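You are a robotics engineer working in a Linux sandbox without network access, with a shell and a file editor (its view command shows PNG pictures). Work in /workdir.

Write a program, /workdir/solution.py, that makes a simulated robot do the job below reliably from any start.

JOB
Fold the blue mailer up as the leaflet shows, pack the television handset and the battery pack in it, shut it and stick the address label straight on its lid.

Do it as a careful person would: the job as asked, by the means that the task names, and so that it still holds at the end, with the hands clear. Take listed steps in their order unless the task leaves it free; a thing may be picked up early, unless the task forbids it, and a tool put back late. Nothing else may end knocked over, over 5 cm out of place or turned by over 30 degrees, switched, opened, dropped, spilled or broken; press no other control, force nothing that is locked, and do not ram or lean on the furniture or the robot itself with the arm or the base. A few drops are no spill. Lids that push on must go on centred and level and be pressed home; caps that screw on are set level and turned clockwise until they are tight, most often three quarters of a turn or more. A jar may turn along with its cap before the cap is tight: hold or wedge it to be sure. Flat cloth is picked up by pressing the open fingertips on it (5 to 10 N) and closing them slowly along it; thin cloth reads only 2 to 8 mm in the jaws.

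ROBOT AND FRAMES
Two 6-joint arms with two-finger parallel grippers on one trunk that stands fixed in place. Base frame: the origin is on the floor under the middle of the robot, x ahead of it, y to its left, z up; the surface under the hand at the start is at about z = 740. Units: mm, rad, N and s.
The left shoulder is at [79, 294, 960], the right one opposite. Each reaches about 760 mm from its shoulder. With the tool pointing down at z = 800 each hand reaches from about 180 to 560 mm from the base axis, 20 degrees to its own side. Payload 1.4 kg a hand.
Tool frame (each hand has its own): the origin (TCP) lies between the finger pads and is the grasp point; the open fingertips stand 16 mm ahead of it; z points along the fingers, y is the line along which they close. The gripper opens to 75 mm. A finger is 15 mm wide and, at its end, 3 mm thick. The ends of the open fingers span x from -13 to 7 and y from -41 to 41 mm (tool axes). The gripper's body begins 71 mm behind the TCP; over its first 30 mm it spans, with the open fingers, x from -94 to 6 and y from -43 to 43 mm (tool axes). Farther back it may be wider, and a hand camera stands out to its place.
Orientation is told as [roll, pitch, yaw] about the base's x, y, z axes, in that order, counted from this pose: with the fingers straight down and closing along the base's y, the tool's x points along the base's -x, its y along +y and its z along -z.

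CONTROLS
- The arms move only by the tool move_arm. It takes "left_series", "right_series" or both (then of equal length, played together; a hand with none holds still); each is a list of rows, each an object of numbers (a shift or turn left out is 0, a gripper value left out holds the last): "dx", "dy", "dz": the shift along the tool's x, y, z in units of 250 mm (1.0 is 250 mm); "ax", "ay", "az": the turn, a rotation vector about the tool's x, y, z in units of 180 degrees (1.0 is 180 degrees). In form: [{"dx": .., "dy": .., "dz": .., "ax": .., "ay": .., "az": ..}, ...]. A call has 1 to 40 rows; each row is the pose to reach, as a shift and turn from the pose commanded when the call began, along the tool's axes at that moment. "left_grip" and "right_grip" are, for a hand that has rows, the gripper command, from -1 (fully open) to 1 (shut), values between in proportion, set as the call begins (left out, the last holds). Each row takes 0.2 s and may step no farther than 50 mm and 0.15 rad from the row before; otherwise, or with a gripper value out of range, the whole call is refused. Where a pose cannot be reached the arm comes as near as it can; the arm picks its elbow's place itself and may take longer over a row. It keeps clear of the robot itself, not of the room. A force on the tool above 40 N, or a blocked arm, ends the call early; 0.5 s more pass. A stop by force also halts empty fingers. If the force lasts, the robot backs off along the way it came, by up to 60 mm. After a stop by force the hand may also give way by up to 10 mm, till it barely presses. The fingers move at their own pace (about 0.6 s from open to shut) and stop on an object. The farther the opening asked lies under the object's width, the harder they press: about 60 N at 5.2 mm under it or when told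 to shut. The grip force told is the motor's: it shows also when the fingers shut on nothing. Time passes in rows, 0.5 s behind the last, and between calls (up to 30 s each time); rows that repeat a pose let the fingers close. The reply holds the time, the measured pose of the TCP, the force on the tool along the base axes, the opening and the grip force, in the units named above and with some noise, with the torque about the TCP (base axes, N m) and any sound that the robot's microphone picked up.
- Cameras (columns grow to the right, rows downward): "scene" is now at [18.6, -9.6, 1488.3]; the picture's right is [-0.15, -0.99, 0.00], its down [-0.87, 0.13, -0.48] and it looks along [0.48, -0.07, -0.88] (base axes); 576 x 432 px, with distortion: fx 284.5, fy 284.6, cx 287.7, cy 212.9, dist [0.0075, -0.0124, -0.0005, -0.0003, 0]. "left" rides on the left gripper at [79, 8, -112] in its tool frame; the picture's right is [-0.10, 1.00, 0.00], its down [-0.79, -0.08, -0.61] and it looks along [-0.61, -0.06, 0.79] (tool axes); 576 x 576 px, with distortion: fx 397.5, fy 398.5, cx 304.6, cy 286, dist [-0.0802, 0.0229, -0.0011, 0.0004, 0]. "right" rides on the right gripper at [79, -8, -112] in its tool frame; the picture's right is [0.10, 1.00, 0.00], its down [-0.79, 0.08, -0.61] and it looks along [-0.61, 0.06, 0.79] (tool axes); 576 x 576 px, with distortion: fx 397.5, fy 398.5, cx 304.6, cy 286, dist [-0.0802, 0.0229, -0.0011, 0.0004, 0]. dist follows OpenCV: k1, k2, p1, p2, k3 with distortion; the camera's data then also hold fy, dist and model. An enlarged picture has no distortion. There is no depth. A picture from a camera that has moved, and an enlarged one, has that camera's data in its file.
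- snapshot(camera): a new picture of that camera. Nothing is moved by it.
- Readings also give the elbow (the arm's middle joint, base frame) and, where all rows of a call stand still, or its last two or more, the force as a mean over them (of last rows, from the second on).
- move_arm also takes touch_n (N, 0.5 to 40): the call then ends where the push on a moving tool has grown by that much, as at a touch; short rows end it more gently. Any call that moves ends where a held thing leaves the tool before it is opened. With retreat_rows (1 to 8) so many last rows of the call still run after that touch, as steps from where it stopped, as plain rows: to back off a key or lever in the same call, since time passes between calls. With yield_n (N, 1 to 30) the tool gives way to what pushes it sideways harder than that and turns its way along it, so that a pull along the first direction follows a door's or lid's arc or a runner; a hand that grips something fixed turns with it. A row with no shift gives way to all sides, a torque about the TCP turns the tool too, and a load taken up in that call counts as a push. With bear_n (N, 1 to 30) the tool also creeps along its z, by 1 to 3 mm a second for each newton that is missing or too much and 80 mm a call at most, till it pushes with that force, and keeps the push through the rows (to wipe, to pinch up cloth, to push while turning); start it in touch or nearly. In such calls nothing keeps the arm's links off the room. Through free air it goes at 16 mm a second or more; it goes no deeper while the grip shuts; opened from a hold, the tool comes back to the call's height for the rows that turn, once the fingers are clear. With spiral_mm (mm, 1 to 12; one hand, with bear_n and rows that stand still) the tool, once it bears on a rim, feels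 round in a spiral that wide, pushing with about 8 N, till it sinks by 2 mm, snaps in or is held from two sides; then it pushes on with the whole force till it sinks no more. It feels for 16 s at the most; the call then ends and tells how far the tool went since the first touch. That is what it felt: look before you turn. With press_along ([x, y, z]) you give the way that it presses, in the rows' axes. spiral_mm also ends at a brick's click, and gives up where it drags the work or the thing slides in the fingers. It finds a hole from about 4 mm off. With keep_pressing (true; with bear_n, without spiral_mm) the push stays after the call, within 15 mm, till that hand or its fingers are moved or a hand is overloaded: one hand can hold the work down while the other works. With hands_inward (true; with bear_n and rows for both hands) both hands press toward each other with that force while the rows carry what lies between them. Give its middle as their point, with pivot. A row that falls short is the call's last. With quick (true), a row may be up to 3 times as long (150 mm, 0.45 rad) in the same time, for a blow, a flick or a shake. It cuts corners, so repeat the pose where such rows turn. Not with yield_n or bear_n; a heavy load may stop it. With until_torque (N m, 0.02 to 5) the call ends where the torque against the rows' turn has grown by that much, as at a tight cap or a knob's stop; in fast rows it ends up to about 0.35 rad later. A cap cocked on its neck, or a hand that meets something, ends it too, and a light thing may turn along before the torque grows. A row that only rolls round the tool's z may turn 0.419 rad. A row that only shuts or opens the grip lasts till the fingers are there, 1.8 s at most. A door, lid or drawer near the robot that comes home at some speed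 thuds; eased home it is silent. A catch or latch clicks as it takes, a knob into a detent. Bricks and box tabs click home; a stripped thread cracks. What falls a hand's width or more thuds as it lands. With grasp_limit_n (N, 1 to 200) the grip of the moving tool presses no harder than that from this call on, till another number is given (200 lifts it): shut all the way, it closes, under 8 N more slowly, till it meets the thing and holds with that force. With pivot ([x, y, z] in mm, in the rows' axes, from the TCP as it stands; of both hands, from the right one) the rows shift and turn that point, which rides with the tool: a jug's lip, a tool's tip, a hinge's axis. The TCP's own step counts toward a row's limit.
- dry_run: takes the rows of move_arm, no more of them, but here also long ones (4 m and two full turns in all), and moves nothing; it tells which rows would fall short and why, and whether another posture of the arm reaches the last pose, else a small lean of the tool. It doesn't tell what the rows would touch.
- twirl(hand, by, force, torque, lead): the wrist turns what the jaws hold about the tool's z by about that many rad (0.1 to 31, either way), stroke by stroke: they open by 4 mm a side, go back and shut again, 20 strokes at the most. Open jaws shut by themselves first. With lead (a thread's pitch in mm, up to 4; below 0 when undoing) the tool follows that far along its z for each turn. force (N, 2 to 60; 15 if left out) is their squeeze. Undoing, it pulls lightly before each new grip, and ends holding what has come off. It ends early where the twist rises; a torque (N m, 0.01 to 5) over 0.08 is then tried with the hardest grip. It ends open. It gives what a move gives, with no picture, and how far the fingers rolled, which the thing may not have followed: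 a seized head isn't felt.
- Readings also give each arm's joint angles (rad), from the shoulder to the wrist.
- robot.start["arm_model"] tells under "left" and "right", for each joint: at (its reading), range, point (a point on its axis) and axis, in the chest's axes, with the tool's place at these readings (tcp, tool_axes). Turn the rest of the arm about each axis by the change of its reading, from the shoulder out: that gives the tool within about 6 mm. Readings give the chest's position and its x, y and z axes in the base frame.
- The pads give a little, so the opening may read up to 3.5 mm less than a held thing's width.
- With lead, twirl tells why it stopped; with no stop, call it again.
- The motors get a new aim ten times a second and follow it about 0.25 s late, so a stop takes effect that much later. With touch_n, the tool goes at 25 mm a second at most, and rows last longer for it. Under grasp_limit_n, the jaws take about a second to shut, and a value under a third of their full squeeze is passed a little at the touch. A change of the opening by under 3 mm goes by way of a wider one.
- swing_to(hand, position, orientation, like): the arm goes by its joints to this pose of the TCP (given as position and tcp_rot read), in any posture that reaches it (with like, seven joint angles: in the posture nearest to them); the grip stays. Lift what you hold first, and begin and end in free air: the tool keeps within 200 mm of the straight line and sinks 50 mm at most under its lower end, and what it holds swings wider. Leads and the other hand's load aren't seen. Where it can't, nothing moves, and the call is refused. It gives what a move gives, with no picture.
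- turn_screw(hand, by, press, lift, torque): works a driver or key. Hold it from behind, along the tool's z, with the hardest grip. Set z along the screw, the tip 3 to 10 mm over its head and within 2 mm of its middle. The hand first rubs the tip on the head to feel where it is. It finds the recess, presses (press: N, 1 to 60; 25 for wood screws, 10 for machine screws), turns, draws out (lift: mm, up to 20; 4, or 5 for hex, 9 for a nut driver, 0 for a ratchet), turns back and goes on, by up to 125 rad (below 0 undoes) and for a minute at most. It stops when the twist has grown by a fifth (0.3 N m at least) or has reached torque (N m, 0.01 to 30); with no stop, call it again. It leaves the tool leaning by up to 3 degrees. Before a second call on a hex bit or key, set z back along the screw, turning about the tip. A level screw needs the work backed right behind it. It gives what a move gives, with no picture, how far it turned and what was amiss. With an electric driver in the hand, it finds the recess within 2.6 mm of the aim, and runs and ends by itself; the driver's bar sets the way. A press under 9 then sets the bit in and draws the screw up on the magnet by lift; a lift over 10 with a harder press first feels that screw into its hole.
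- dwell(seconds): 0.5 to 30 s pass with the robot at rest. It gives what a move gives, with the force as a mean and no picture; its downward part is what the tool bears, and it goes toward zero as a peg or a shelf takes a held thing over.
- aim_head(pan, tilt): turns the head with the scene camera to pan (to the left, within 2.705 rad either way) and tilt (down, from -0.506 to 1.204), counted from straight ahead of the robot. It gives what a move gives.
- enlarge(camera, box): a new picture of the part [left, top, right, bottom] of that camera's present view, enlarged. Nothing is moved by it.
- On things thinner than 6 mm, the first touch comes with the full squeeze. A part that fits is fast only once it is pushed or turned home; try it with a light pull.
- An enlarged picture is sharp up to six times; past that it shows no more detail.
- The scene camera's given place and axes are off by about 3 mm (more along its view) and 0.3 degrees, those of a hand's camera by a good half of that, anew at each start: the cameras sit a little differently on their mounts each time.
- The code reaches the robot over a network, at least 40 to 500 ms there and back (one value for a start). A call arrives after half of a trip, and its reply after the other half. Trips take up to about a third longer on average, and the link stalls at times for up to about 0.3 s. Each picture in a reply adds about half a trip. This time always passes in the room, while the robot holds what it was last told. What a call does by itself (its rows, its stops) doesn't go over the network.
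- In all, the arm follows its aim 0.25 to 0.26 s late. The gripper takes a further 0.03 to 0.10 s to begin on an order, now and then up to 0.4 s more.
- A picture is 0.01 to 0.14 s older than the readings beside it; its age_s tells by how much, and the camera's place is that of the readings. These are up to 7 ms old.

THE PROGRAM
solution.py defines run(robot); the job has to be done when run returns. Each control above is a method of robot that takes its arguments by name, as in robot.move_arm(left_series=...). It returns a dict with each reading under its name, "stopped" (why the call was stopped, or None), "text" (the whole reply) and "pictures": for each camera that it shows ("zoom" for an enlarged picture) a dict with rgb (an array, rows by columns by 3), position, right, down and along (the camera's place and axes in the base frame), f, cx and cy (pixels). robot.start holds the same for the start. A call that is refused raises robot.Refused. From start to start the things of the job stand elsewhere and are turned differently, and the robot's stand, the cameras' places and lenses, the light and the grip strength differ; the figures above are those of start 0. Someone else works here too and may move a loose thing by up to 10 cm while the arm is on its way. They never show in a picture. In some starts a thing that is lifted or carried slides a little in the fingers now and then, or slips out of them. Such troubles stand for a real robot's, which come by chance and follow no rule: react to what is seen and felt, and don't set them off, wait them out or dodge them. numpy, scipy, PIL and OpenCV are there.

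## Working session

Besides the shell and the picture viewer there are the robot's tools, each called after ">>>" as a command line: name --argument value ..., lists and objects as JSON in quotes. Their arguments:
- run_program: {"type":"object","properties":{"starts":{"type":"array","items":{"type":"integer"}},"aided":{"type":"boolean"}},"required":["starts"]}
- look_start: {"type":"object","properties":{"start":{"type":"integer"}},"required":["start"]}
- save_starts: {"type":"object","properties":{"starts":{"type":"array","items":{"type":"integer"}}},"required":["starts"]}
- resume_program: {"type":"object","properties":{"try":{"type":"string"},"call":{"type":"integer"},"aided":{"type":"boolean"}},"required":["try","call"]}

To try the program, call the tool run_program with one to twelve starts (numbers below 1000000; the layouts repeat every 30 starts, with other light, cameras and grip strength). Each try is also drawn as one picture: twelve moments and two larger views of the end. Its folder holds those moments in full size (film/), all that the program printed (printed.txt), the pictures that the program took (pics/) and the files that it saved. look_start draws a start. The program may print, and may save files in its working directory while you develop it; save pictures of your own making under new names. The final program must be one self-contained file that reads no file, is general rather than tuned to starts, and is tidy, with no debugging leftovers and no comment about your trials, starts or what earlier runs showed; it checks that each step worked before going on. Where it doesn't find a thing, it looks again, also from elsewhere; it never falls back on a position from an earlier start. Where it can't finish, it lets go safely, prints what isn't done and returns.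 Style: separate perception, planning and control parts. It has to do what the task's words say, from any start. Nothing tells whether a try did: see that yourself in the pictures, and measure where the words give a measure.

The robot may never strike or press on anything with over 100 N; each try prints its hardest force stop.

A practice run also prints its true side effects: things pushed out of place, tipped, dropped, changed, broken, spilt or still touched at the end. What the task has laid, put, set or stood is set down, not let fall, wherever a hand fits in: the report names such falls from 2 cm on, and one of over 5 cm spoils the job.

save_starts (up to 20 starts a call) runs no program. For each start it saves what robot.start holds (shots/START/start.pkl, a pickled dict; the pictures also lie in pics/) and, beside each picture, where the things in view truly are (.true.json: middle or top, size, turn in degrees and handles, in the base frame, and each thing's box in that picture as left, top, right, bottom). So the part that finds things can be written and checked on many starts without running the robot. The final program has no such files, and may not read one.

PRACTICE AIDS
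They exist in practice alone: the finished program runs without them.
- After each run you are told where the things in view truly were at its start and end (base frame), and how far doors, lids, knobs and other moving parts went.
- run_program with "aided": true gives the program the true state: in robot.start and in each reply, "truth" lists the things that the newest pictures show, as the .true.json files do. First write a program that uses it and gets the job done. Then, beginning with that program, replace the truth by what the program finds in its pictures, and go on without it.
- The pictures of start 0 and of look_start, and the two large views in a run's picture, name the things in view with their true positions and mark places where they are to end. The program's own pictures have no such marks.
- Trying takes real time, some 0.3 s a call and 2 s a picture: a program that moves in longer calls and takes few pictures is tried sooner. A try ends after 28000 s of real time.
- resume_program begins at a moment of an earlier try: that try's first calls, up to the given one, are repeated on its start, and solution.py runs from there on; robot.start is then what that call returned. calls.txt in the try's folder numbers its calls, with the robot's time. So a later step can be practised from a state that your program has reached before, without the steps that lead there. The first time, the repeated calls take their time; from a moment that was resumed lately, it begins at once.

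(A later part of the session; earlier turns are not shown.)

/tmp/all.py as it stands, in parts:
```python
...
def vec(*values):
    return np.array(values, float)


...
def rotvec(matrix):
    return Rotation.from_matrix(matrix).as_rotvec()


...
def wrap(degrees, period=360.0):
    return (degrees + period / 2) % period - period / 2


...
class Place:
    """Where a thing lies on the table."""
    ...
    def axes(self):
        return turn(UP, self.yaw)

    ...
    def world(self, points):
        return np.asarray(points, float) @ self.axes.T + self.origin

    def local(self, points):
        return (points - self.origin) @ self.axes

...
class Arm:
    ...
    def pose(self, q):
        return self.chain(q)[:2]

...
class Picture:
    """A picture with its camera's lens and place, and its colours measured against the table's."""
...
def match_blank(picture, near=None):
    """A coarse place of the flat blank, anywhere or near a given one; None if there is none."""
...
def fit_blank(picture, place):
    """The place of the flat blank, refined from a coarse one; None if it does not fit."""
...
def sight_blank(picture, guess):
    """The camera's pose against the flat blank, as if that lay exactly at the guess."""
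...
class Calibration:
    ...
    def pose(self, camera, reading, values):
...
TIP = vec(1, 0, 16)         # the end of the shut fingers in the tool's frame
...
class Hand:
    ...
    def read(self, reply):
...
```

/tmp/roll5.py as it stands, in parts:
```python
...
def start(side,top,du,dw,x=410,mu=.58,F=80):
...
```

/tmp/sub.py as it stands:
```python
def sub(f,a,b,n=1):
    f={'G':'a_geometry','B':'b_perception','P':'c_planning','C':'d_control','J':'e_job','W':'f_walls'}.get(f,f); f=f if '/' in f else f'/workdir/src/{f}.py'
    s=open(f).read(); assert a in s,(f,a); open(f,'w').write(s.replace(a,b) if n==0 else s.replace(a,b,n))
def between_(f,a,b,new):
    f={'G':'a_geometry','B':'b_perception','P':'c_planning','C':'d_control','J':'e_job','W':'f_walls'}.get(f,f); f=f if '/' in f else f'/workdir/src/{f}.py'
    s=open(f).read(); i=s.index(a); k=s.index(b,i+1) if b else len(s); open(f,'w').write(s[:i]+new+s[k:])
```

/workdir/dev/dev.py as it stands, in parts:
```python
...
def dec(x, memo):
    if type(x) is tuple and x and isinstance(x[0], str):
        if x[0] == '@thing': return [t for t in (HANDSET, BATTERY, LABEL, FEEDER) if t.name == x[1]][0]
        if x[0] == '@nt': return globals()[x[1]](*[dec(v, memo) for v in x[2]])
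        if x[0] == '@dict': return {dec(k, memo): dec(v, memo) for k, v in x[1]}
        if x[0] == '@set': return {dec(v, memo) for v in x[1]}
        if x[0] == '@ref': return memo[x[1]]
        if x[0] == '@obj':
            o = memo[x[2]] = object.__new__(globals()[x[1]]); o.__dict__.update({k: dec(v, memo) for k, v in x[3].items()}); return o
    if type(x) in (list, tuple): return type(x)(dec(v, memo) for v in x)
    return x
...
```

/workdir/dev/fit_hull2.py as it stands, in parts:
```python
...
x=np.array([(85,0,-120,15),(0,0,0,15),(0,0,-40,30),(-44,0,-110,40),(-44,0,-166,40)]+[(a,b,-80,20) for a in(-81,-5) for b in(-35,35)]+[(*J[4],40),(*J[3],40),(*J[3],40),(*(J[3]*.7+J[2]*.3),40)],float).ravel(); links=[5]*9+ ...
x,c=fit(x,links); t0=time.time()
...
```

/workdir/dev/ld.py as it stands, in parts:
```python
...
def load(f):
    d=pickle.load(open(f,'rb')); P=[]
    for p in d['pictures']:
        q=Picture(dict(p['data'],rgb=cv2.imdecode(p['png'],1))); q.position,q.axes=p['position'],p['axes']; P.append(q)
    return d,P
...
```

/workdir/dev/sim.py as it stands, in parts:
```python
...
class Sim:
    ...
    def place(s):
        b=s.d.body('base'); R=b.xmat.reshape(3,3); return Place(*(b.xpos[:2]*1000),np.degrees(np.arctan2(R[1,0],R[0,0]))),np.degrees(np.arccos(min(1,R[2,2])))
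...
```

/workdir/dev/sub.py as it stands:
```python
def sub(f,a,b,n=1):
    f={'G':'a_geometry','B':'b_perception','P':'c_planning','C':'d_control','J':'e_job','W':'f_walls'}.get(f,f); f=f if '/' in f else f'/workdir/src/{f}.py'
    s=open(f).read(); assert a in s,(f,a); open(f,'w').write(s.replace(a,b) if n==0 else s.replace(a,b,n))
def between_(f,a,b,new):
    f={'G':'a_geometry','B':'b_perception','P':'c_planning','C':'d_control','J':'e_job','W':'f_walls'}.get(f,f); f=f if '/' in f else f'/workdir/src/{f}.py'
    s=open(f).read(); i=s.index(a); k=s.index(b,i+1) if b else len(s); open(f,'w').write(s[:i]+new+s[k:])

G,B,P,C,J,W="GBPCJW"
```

```bash
cd /workdir; grep -h "> stopped" runs/08[2-4]*/log.txt | sed 's/row [0-9]*/row N/; s/box(.*//' | cut -c1-260 | sort | uniq -c | sort -rn | head; grep -B2 -A3 "left the tool" runs/084_start[0-3]/log.txt | cut -c1-220 | head -40
```

```text
     12       > stopped in row N (left hand): the force on the tool passed its limit at 40 N (the readings are from after the stop); the commanded pose is now the measured one 
      6       > stopped in row N (left hand): the arm was blocked; the commanded pose is now the measured one
      5       > stopped in row N (right hand): the held thing left the tool; the commanded pose is now the measured one 
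      4       > stopped in row N (left hand): the held thing left the tool; the commanded pose is now the measured one 
      3       > stopped in row N (right hand): the force on the tool passed its limit at 40 N (the readings are from after the stop); the commanded pose is now the measured one 
      2       > stopped in row N (right hand): the arm was blocked; the commanded pose is now the measured one 
      1       > stopped in row N (right hand): the held thing left the tool; the commanded pose is now the measured one Ro=90 Rt=70 Ri=105
      1       > stopped in row N (right hand): the held thing left the tool; the commanded pose is now the measured one Rfe=90 Rbe=90 Rt=57 Ri=120
      1       > stopped in row N (right hand): the held thing left the tool; the commanded pose is now the measured one Rfe=90 Rbe=90 Ro=90 Rt=70 Ri=107
      1       > stopped in row N (right hand): the held thing left the tool; the commanded pose is now the measured one Rfe=90 Rbe=90 Ro=90 Rt=69 Ri=109
runs/084_start0/log.txt-[234] insist<push_side_wall t=544 |r[92  2 27] P[-0.2 -0.3 -2.5] g20 Rfe=89 Rbe=89 Ro=89 Rt=74 Ri=92
runs/084_start0/log.txt-[235] insist<lock_tabs t=545 |r[95  2 27] P[-0.3 -0.6 -1.7] g14 |l[-46  -3   5] P[  1.2   0.7 -18.3] g0
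runs/084_start0/log.txt:      > stopped in row 4 (right hand): the held thing left the tool; the commanded pose is now the measured one B=82 Rfe=90 Rbe=90 Ro=90 Rt=70 Ri=109
runs/084_start0/log.txt-[236] insist<lock_tabs t=547 |r[94 -4 25] P[ 0.3 -0.2 -0.8] g11 Rt=69
runs/084_start0/log.txt-[237] insist<lock_tabs t=549 |r[95 -4 25] P[ 0.1 -0.1 -4.5] g9 Rt=70 Ri=110
runs/084_start0/log.txt-   NEAR {'arms': (-3, 14, '4[-118,0,-165]>2[-173,-79,-72]')}
--
runs/084_start0/log.txt-[281] insist<push_side_wall t=656 |l[-91   0  22] P[-0.1 -0.2 -0.3] g20 Lt=83 Li=82
runs/084_start0/log.txt-[282] insist<lock_tabs t=658 |r[41 -4  5] P[ -1.2   0.8 -17.4] g0 |l[-94   0  22] P[-0.6 -1.3  2.4] g13
runs/084_start0/log.txt:      > stopped in row 4 (left hand): the held thing left the tool; the commanded pose is now the measured one Lt=70 Li=104
runs/084_start0/log.txt-   NEAR {'arms': (0, 0, '4[-118,0,-165]>2[-173,-79,-72]')}
runs/084_start0/log.txt-[283] insist<lock_tabs t=659
runs/084_start0/log.txt:      > stopped in row 3 (left hand): the held thing left the tool; the commanded pose is now the measured one box(389,74,-90,t0)
runs/084_start0/log.txt-   NEAR {'arms': (0, 0, '4[-118,0,-165]>2[-173,-79,-72]')}
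runs/084_start0/log.txt-[284] insist<lock_tabs t=660 |l[-94   0  22] P[-0.6 -1.2  2.3] g15
runs/084_start0/log.txt:      > stopped in row 2 (left hand): the held thing left the tool; the commanded pose is now the measured one Lfe=89 Lbe=89 Lo=89 Li=102
runs/084_start0/log.txt-   NEAR {'arms': (0, 0, '4[-118,0,-165]>2[-173,-79,-72]')}
runs/084_start0/log.txt-[285] insist<lock_tabs t=661 |l[-95   0  22] P[-0.4 -1.3  2.4] g15
runs/084_start0/log.txt:      > stopped in row 1 (left hand): the held thing left the tool; the commanded pose is now the measured one Li=104
runs/084_start0/log.txt-   NEAR {'arms': (0, 1, '4[-118,0,-165]>2[-173,-79,-72]')}
runs/084_start0/log.txt-[286] insist<lock_tabs t=663 |l[-94  -1  22] P[-0.4 -0.8 -2.2] g9 box(389,72,-90,t0) Lfe=90 Lbe=90 Lo=90 Li=110
runs/084_start0/log.txt-[287] insist<lock_tabs t=667
--
runs/084_start2/log.txt-[336] insist<push_side_wall t=749 |l[-90   2  24] P[-0.2 -0.1 -1.9] g20 Lbe=89 Lo=89 Lt=87 Li=78
runs/084_start2/log.txt-[337] insist<lock_tabs t=751 |r[38 -1  3] P[ -0.    0.1 -15.5] g0 |l[-93   1  25] P[-0.3 -0.8  0.3] g12
runs/084_start2/log.txt:      > stopped in row 4 (left hand): the held thing left the tool; the commanded pose is now the measured one Lbe=90 Lo=90 Lt=70 Li=107
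runs/084_start2/log.txt-[338] insist<lock_tabs t=752 |l[-93  -3  26] P[-0.3 -0.2 -0.6] g12 box(392,75,-90,t0)
runs/084_start2/log.txt-[339] insist<lock_tabs t=754 |l[-95  -3  25] P[-0.   0.  -4.7] g9 Li=110
runs/084_start2/log.txt-[340] insist<lock_tabs t=758 |l[-95  -4  11] P[ 0.   0.2 -9.7] g10
--
runs/084_start3/log.txt-[287] insist<lock_tabs t=670 |r[92  3 26] P[-0.2  0.  -4.2] g18 Rfe=89 Rbe=89 Ro=89 Rt=71 Ri=99
runs/084_start3/log.txt-[288] insist<lock_tabs t=671 |r[93  2 27] P[ 0.6 -1.2 -0.5] g11 |l[-45  -6   5] P[  0.7   0.8 -17.5] g0
runs/084_start3/log.txt:      > stopped in row 4 (right hand): the held thing left the tool; the commanded pose is now the measured one Rfe=90 Rbe=90 Ro=90 Rt=70 Ri=107
runs/084_start3/log.txt-[289] insist<lock_tabs t=672 |r[93  0 27] P[ 0.6 -0.8 -0.7] g11 box(408,67,-92,t0)
runs/084_start3/log.txt-[290] insist<lock_tabs t=674 |r[93 -1 26] P[ 0.1 -0.3 -4.7] g8 Ri=110
runs/084_start3/log.txt-   NEAR {'arms': (-5, 3, '4[-118,0,-165]>2[-173,-79,-72]')}
--
runs/084_start3/log.txt-[354] insist<push_side_wall t=821 |l[-82  -1  28] P[-0.3  0.4 -2.1] g34 Lt=89 Li=56
runs/084_start3/log.txt-[355] insist<push_side_wall t=824 |r[37 -3  6] P[ -0.6   0.6 -16.7] g0 |l[-89  -1  23] P[-0.7 -0.1 -1.2] g23
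runs/084_start3/log.txt:      > stopped in row 4 (left hand): the held thing left the tool; the commanded pose is now the measured one Lfe=89 Lbe=89 Lo=89 Lt=86 Li=76
```

```bash
cd /workdir; cat > /tmp/c1.py <<'E'
exec(open('/workdir/dev/ld.py').read())
import json
E=[]
for s in range(20):
    st=pickle.load(open(f'/workdir/shots/{s}/start.pkl','rb')); p=Picture(st['pictures']['scene'])
    T=json.load(open(glob.glob(f'/workdir/shots/{s}/pics/*scene*.true.json')[0])); T=T if isinstance(T,list) else T['things']
    t=[x for x in T if x['name']=='blue mailer'][0]; pl=Place(*t['centre'][:2],t['yaw'])
    c=match_blank(p); f=c and fit_blank(p,c); g=sight_blank(p,pl)
    if g: print(s,t.get('size'),'raw place err',f and vec(f.x-pl.x,f.y-pl.y,wrap(f.yaw-pl.yaw)),'cam',(g.position-p.position)@p.axes,np.degrees(rotvec(p.axes.T@g.axes)).round(1),'sd',np.sqrt(np.diag(g.spread))[:3], st['chest position'])
E
python3 /tmp/c1.py; grep -H "^bias" runs/08[34]*/log.txt | cut -c6-80
```

```text
0 [196.0, 108.0, 3.0] raw place err [ 5.6 -1.1  0.2] cam [-0.5 -0.5 -7.1] [-0.3  0.1  0.1] sd [ 6.8 10.7  6.8] [-0.0, -0.1, 960.0]
1 [196.0, 108.0, 3.0] raw place err [2.9 1.2 0.1] cam [-0.9 -3.2 -0.1] [-0.4  0.2  0.1] sd [ 7.6 15.6  7.3] [-0.0, -0.2, 959.9]
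2 [196.0, 108.0, 3.0] raw place err [6.4 6.3 0.3] cam [ 0.2 -2.3 -4.7] [-0.5  0.4  0.2] sd [ 6.7 13.7  8.9] [0.1, 0.1, 960.1]
3 [196.0, 108.0, 3.0] raw place err [-0.5  3.4 -0.5] cam [ 1.   3.6 -3.8] [ 0.3  0.1 -0.5] sd [ 8.2 16.6  6.2] [-0.1, 0.0, 960.0]
4 [196.0, 108.0, 3.0] raw place err [ 2.2 -8.3  0.1] cam [ 0.4  0.8 -3.4] [-0.3 -0.5  0.2] sd [ 8.5 10.7  7. ] [-0.0, -0.1, 960.2]
5 [196.0, 108.0, 3.0] raw place err [ 4.1 -4.6 -0.1] cam [ 1.9 -1.   0.4] [-0.3 -0.4 -0.1] sd [ 8.  12.7  8.5] [-0.1, 0.0, 960.0]
6 [196.0, 108.0, 3.0] raw place err [-2.   1.7  0.3] cam [-0.5 -6.6  1.7] [-0.3  0.2  0.3] sd [ 8.5 15.   7.4] [0.0, 0.1, 959.9]
7 [196.0, 108.0, 3.0] raw place err [ 5.6 -3.1  0.1] cam [-4.1  1.8 -1.5] [-0.3  0.1  0.1] sd [ 6.4 16.6  7.7] [0.1, -0.1, 960.2]
8 [196.0, 108.0, 3.0] raw place err [ 0.8 -5.  -0.1] cam [-0.3  0.1  0.8] [-0.  -0.3  0. ] sd [10.9 11.8  7.9] [0.0, -0.1, 960.1]
9 [196.0, 108.0, 3.0] raw place err [-8.5 -2.3 -0.4] cam [ 1.3 -9.9 -0.6] [-0.2 -0.4 -0.3] sd [ 9.5 16.9  8.8] [0.1, 0.1, 959.8]
10 [196.0, 108.0, 3.0] raw place err [ 3.7  0.3 -0.5] cam [ 0.9 -1.4  3. ] [-0.3 -0.  -0.5] sd [ 6.5 11.1  5.9] [0.0, 0.3, 959.8]
11 [196.0, 108.0, 3.0] raw place err [2.4 0.  0.5] cam [-5.3 -4.3 -7.8] [-0.4  0.4  0.3] sd [ 9.4 18.6  8.7] [0.2, -0.0, 959.8]
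12 [196.0, 108.0, 3.0] raw place err [-3.1 -3.6 -0.3] cam [ 6.8 -3.1  2.6] [-0.  -0.7 -0.2] sd [12.  12.6  8. ] [0.1, 0.0, 960.0]
13 [196.0, 108.0, 3.0] raw place err [-0.9  2.4 -0.3] cam [ 0. -0.  0.] [0. 0. 0.] sd [14.3 17.4 17.1] [0.1, 0.1, 959.9]
14 [196.0, 108.0, 3.0] raw place err [5.  3.  0.3] cam [ 2.5 -3.9 -1.5] [-0.5  0.1  0.2] sd [ 7.8 10.9  7.9] [0.1, 0.2, 960.0]
15 [196.0, 108.0, 3.0] raw place err [2.9 5.6 0.7] cam [-4.3 -7.7 -3.1] [-0.6  0.7  0.3] sd [ 8.1 12.1  9.7] [-0.1, 0.1, 960.0]
16 [196.0, 108.0, 3.0] raw place err [ 3.8  2.4 -0. ] cam [-0.5  1.2 -0.1] [-0.2  0.2 -0.1] sd [ 7.2 11.8  6. ] [-0.1, -0.2, 960.0]
17 [196.0, 108.0, 3.0] raw place err [ 4.9  1.7 -0.6] cam [7.4 3.5 3. ] [-0.2 -0.3 -0.4] sd [11.3 11.9  7.9] [0.1, 0.1, 959.9]
18 [196.0, 108.0, 3.0] raw place err [ 6.5  2.8 -0.4] cam [ 4.9  6.1 -1.7] [ 0.  -0.1 -0.4] sd [7.6 9.8 5.8] [0.0, 0.1, 960.0]
19 [196.0, 108.0, 3.0] raw place err [-1.7 -1.2 -0.3] cam [-3.1 -4.3 -1.8] [-0.2  0.1 -0.3] sd [ 6.9 14.8  5.9] [0.1, -0.0, 959.9]
083_start17/log.txt:bias [14.7 -5.8 -1.4]
083_start18/log.txt:bias [-0.7  0.9  0.2]
083_start2/log.txt:bias [ 7.3 -3.1 -0.2]
083_start4/log.txt:bias [-5.7 -3.6 -0.7]
083_start7/log.txt:bias [ 3.3 -3.6 -1.7]
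084_start0/log.txt:bias [ 8.2 -1.3 -0.3]
084_start1/log.txt:bias [-7.6  3.   0.3]
084_start11/log.txt:bias [-6.8 -7.3 -0.4]
084_start17/log.txt:bias [14.1 -5.8 -1.9]
084_start2/log.txt:bias [ 7.4 -2.6  0.1]
084_start3/log.txt:bias [-2.8  2.6  0. ]
084_start4/log.txt:bias [-6.  -3.9  0.2]
084_start5/log.txt:bias [ 3.2 -6.5 -2.1]
084_start6/log.txt:bias [-3.1 -3.2 -0.5]
084_start8/log.txt:bias [ -0.3 -12.3  -3. ]
```

```bash
cd /workdir; cat > /tmp/c2.py <<'E'
exec(open('/workdir/dev/ld.py').read())
def get(run):
    x,n,T=pickle.load(open(f'/workdir/runs/{run}/ck_flat.pkl','rb')); j=dec(x,{}); t=T['blue mailer']; return j,Place(*t['centre'][:2],t['yaw'])
if __name__=='__main__':
  for run in ('084_start17','084_start8','084_start1','084_start5'):
    j,t=get(run); c=j.eyes.calibration; print(run,t)
    for i,cam,reading,seen,wh in c.sightings:
        if i!=len(c.places)-1: continue
        pos=t.world(seen.place.local(seen.position)); ax=t.axes@seen.place.axes.T@seen.axes
        if cam==0: print('  scene',(pos-reading[0])@ax,np.degrees(rotvec(reading[1].T@ax))); continue
        shift,mount=c.mounts[cam]; R=ax@mount.T; p=pos-R@shift; p0,R0=j.hands[cam].arm.pose(reading)
        print('  ',cam,'q',np.degrees(reading).round().astype(int),'tip err',p+R@TIP-p0-R0@TIP,'rot(tool)',np.degrees(rotvec(R0.T@R)))
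E
python3 /tmp/c2.py
```

```text
Traceback (most recent call last):
  File "/tmp/c2.py", line 6, in <module>
    j,t=get(run); c=j.eyes.calibration; print(run,t)
        ~~~^^^^^
  File "/tmp/c2.py", line 3, in get
    x,n,T=pickle.load(open(f'/workdir/runs/{run}/ck_flat.pkl','rb')); j=dec(x,{}); t=T['blue mailer']; return j,Place(*t['centre'][:2],t['yaw'])
                                                                        ~~~^^^^^^
  File "/workdir/dev/dev.py", line 75, in dec
    o = memo[x[2]] = object.__new__(globals()[x[1]]); o.__dict__.update({k: dec(v, memo) for k, v in x[3].items()}); return o
                                                                            ~~~^^^^^^^^^
  File "/workdir/dev/dev.py", line 75, in dec
    o = memo[x[2]] = object.__new__(globals()[x[1]]); o.__dict__.update({k: dec(v, memo) for k, v in x[3].items()}); return o
                     ~~~~~~~~~~~~~~^^^^^^^^^^^^^^^^^
TypeError: object.__new__(Counter) is not safe, use Counter.__new__()
```

```bash
cd /workdir; python3 - <<'E'
exec(open('/workdir/dev/sub.py').read())
sub('/workdir/dev/dev.py',"        if x[0] == '@obj':\n","        if x[0] == '@obj' and x[1] == 'Counter': return Counter()\n        if x[0] == '@obj':\n")
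E
python3 /tmp/c2.py
```

```text
084_start17 Place(x=297.0, y=70.0, yaw=-93.0)
   1 q [ 37  30  93  52  82 -41] tip err [-1.1  2.7 -3.3] rot(tool) [ 0.8  0.5 -1.7]
   -1 q [ 15  19 109  55  83 -64] tip err [ -2.2 -13.5  -2.4] rot(tool) [-3.4 -5.6  0.3]
   1 q [19 40 90 64 57 69] tip err [ 2.1  1.3 -5.6] rot(tool) [-0.2  0.2 -2.4]
   -1 q [-3 39 92 78 66 45] tip err [ 0.2 -4.8 -8.4] rot(tool) [ 7.5 -1.3  2.7]
   1 q [ 27  19 121  19  55  35] tip err [ 1.2  1.9 -5. ] rot(tool) [ 0.1 -0.5 -2.2]
   -1 q [  2  17 124  42  53   3] tip err [ 1.6 -6.5  2.4] rot(tool) [ 4.1 -5.9  3.7]
   1 q [ 51   9 118  34  98  24] tip err [ 0.4  3.8 -4.1] rot(tool) [ 0.4 -0.4 -1.7]
   -1 q [ 28  -8 137  36  93   0] tip err [ -4.2 -20.8   3.9] rot(tool) [ 2.9 -5.2 -0.8]
  scene [4.6 2.9 8.1] [-0.1 -0.2 -0.5]
084_start8 Place(x=305.0, y=73.0, yaw=-91.0)
   1 q [ 38  28  95  47  81 -41] tip err [  3.9 -12.9  -6.4] rot(tool) [-3.4  4.4 -0.1]
   -1 q [ 13  19 109  53  79 -63] tip err [-0.1 -4.2 -1.3] rot(tool) [-3.9 -0.2  1.9]
   1 q [21 38 92 59 57 70] tip err [ 7.9 -6.9 -3.5] rot(tool) [4.4 1.2 1.8]
   -1 q [-5 39 93 76 62 45] tip err [ -4.8   0.  -12.5] rot(tool) [ 1.3 -3.7  3.5]
   1 q [ 29  17 124  13  55  36] tip err [  8.5 -11.4 -11.9] rot(tool) [2.8 3.4 2.1]
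   -1 q [ -1  16 124  41  49   3] tip err [-1.8 -0.3 -7. ] rot(tool) [-1.1 -3.2  4. ]
   1 q [ 54   9 118  29  98  25] tip err [  8.5 -18.5 -12.6] rot(tool) [ 2.8  5.  -2. ]
   -1 q [ 26  -9 137  35  89   2] tip err [ 0.6 -7.   2.6] rot(tool) [-1.3 -3.7  1.1]
  scene [-1.1  1.5  5.5] [ 0.1 -0.3 -0.2]
084_start1 Place(x=308.0, y=61.0, yaw=-91.0)
   1 q [ 37  29  94  50  82 -45] tip err [-1.3 -8.9 -3.2] rot(tool) [-0.9  0.9  3.3]
   -1 q [ 16  16 111  48  79 -61] tip err [ 1.8  3.7 -3. ] rot(tool) [1.  2.  1.5]
   1 q [19 39 92 62 58 66] tip err [ 3.1 -1.  -0.4] rot(tool) [0.9 0.3 3.5]
   -1 q [-2 37 94 71 62 47] tip err [-0.4 -2.9 -1.8] rot(tool) [-2.5  0.   1.2]
   1 q [ 28  18 122  18  56  32] tip err [ 0.1 -6.5 -2.9] rot(tool) [0.6 0.8 3.7]
   -1 q [  2  14 126  36  49   5] tip err [ 0.2  0.5 -5.5] rot(tool) [-1.7  1.8  0.3]
   1 q [ 52  11 116  33  99  21] tip err [-1.4 -8.8 -7.3] rot(tool) [0.9 1.3 2.5]
   -1 q [ 29 -11 138  31  89   4] tip err [ 0.7  6.3 -5.6] rot(tool) [-1.4  2.   1.8]
  scene [ 0.1 -0.1  7.2] [-0.2  0.1 -0.1]
084_start5 Place(x=307.0, y=70.0, yaw=-91.0)
   1 q [ 39  29  93  49  85 -39] tip err [ 0.1 -3.3 -6.3] rot(tool) [-3.4  1.3 -1.5]
   -1 q [ 14  20 108  54  79 -65] tip err [ 1.1 -6.7 -3.2] rot(tool) [-3.7 -0.7 -1. ]
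   1 q [20 39 90 61 60 71] tip err [ 7.2 -2.4 -0.2] rot(tool) [ 1.   3.1 -0.7]
   -1 q [-4 39 92 77 62 44] tip err [ -3.5   0.4 -15.2] rot(tool) [ 1.6 -3.3  0.5]
   1 q [ 29  19 122  17  57  36] tip err [ 4.5 -4.3 -3.9] rot(tool) [-0.2  2.8 -0.4]
   -1 q [  1  17 124  41  49   1] tip err [ 2.9 -2.7 -6.9] rot(tool) [-1.2 -3.   0.6]
   1 q [ 52  10 117  32 101  25] tip err [ 1.9 -6.3 -9.6] rot(tool) [-0.2  3.4 -2.6]
   -1 q [ 26  -9 137  35  89  -1] tip err [ 3.6 -9.5  0.2] rot(tool) [-1.3 -3.6 -1.7]
  scene [1.  2.6 9.4] [-0.  -0.5 -0.2]
```

```bash
cd /workdir; ls runs/084_start17/pics | grep -v json | sed -n '20,50p' | tr '\n' ' '; cat dev/sheet.py
```

```text
047_scene.png 048_zoom.png 049_scene.png 061_scene.png 062_zoom.png 063_scene.png 076_scene.png 077_zoom.png 078_scene.png 091_scene.png 092_zoom.png 093_scene.png 105_scene.png 106_zoom.png 107_scene.png 119_scene.png 120_zoom.png 121_scene.png 133_scene.png 134_zoom.png 135_scene.png 146_scene.png 147_zoom.png 148_scene.png 159_scene.png 160_zoom.png 161_scene.png 172_scene.png 173_zoom.png 174_scene.png 182_scene.png import sys,glob
from PIL import Image,ImageDraw
def sheet(files,out,cols=3,w=576):
    ims=[Image.open(f).convert('RGB') for f in files]
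    ims=[i.resize((w,int(i.height*w/i.width)),Image.LANCZOS) for i in ims]
    h=max(i.height for i in ims); rows=(len(ims)+cols-1)//cols
    W=Image.new('RGB',(w*min(cols,len(ims)),h*rows))
    for k,(i,f) in enumerate(zip(ims,files)):
        ImageDraw.Draw(i).text((3,3),f.split('/')[-1][:-4],fill=(255,0,0),font_size=14); W.paste(i,((k%cols)*w,(k//cols)*h))
    W.save(out)
if __name__=='__main__':
    run=sorted(glob.glob('/workdir/runs/'+sys.argv[1]+'*'))[-1]
    cols=int(sys.argv[2]); w=int(sys.argv[3]); fs=[]
    for p in sys.argv[4:]: fs+=sorted(glob.glob(run+'/'+(p if '/' in p else 'pics/'+p)+'*.png'))
    sheet(fs,'/workdir/pics/s.png',cols,w); print(run,len(fs))
```

```bash
cd /workdir; python3 dev/sheet.py 084_start17 3 560 047_s 049_s 063_s 078_s 107_s 135_s
```

```text
/workdir/runs/084_start17 6
```

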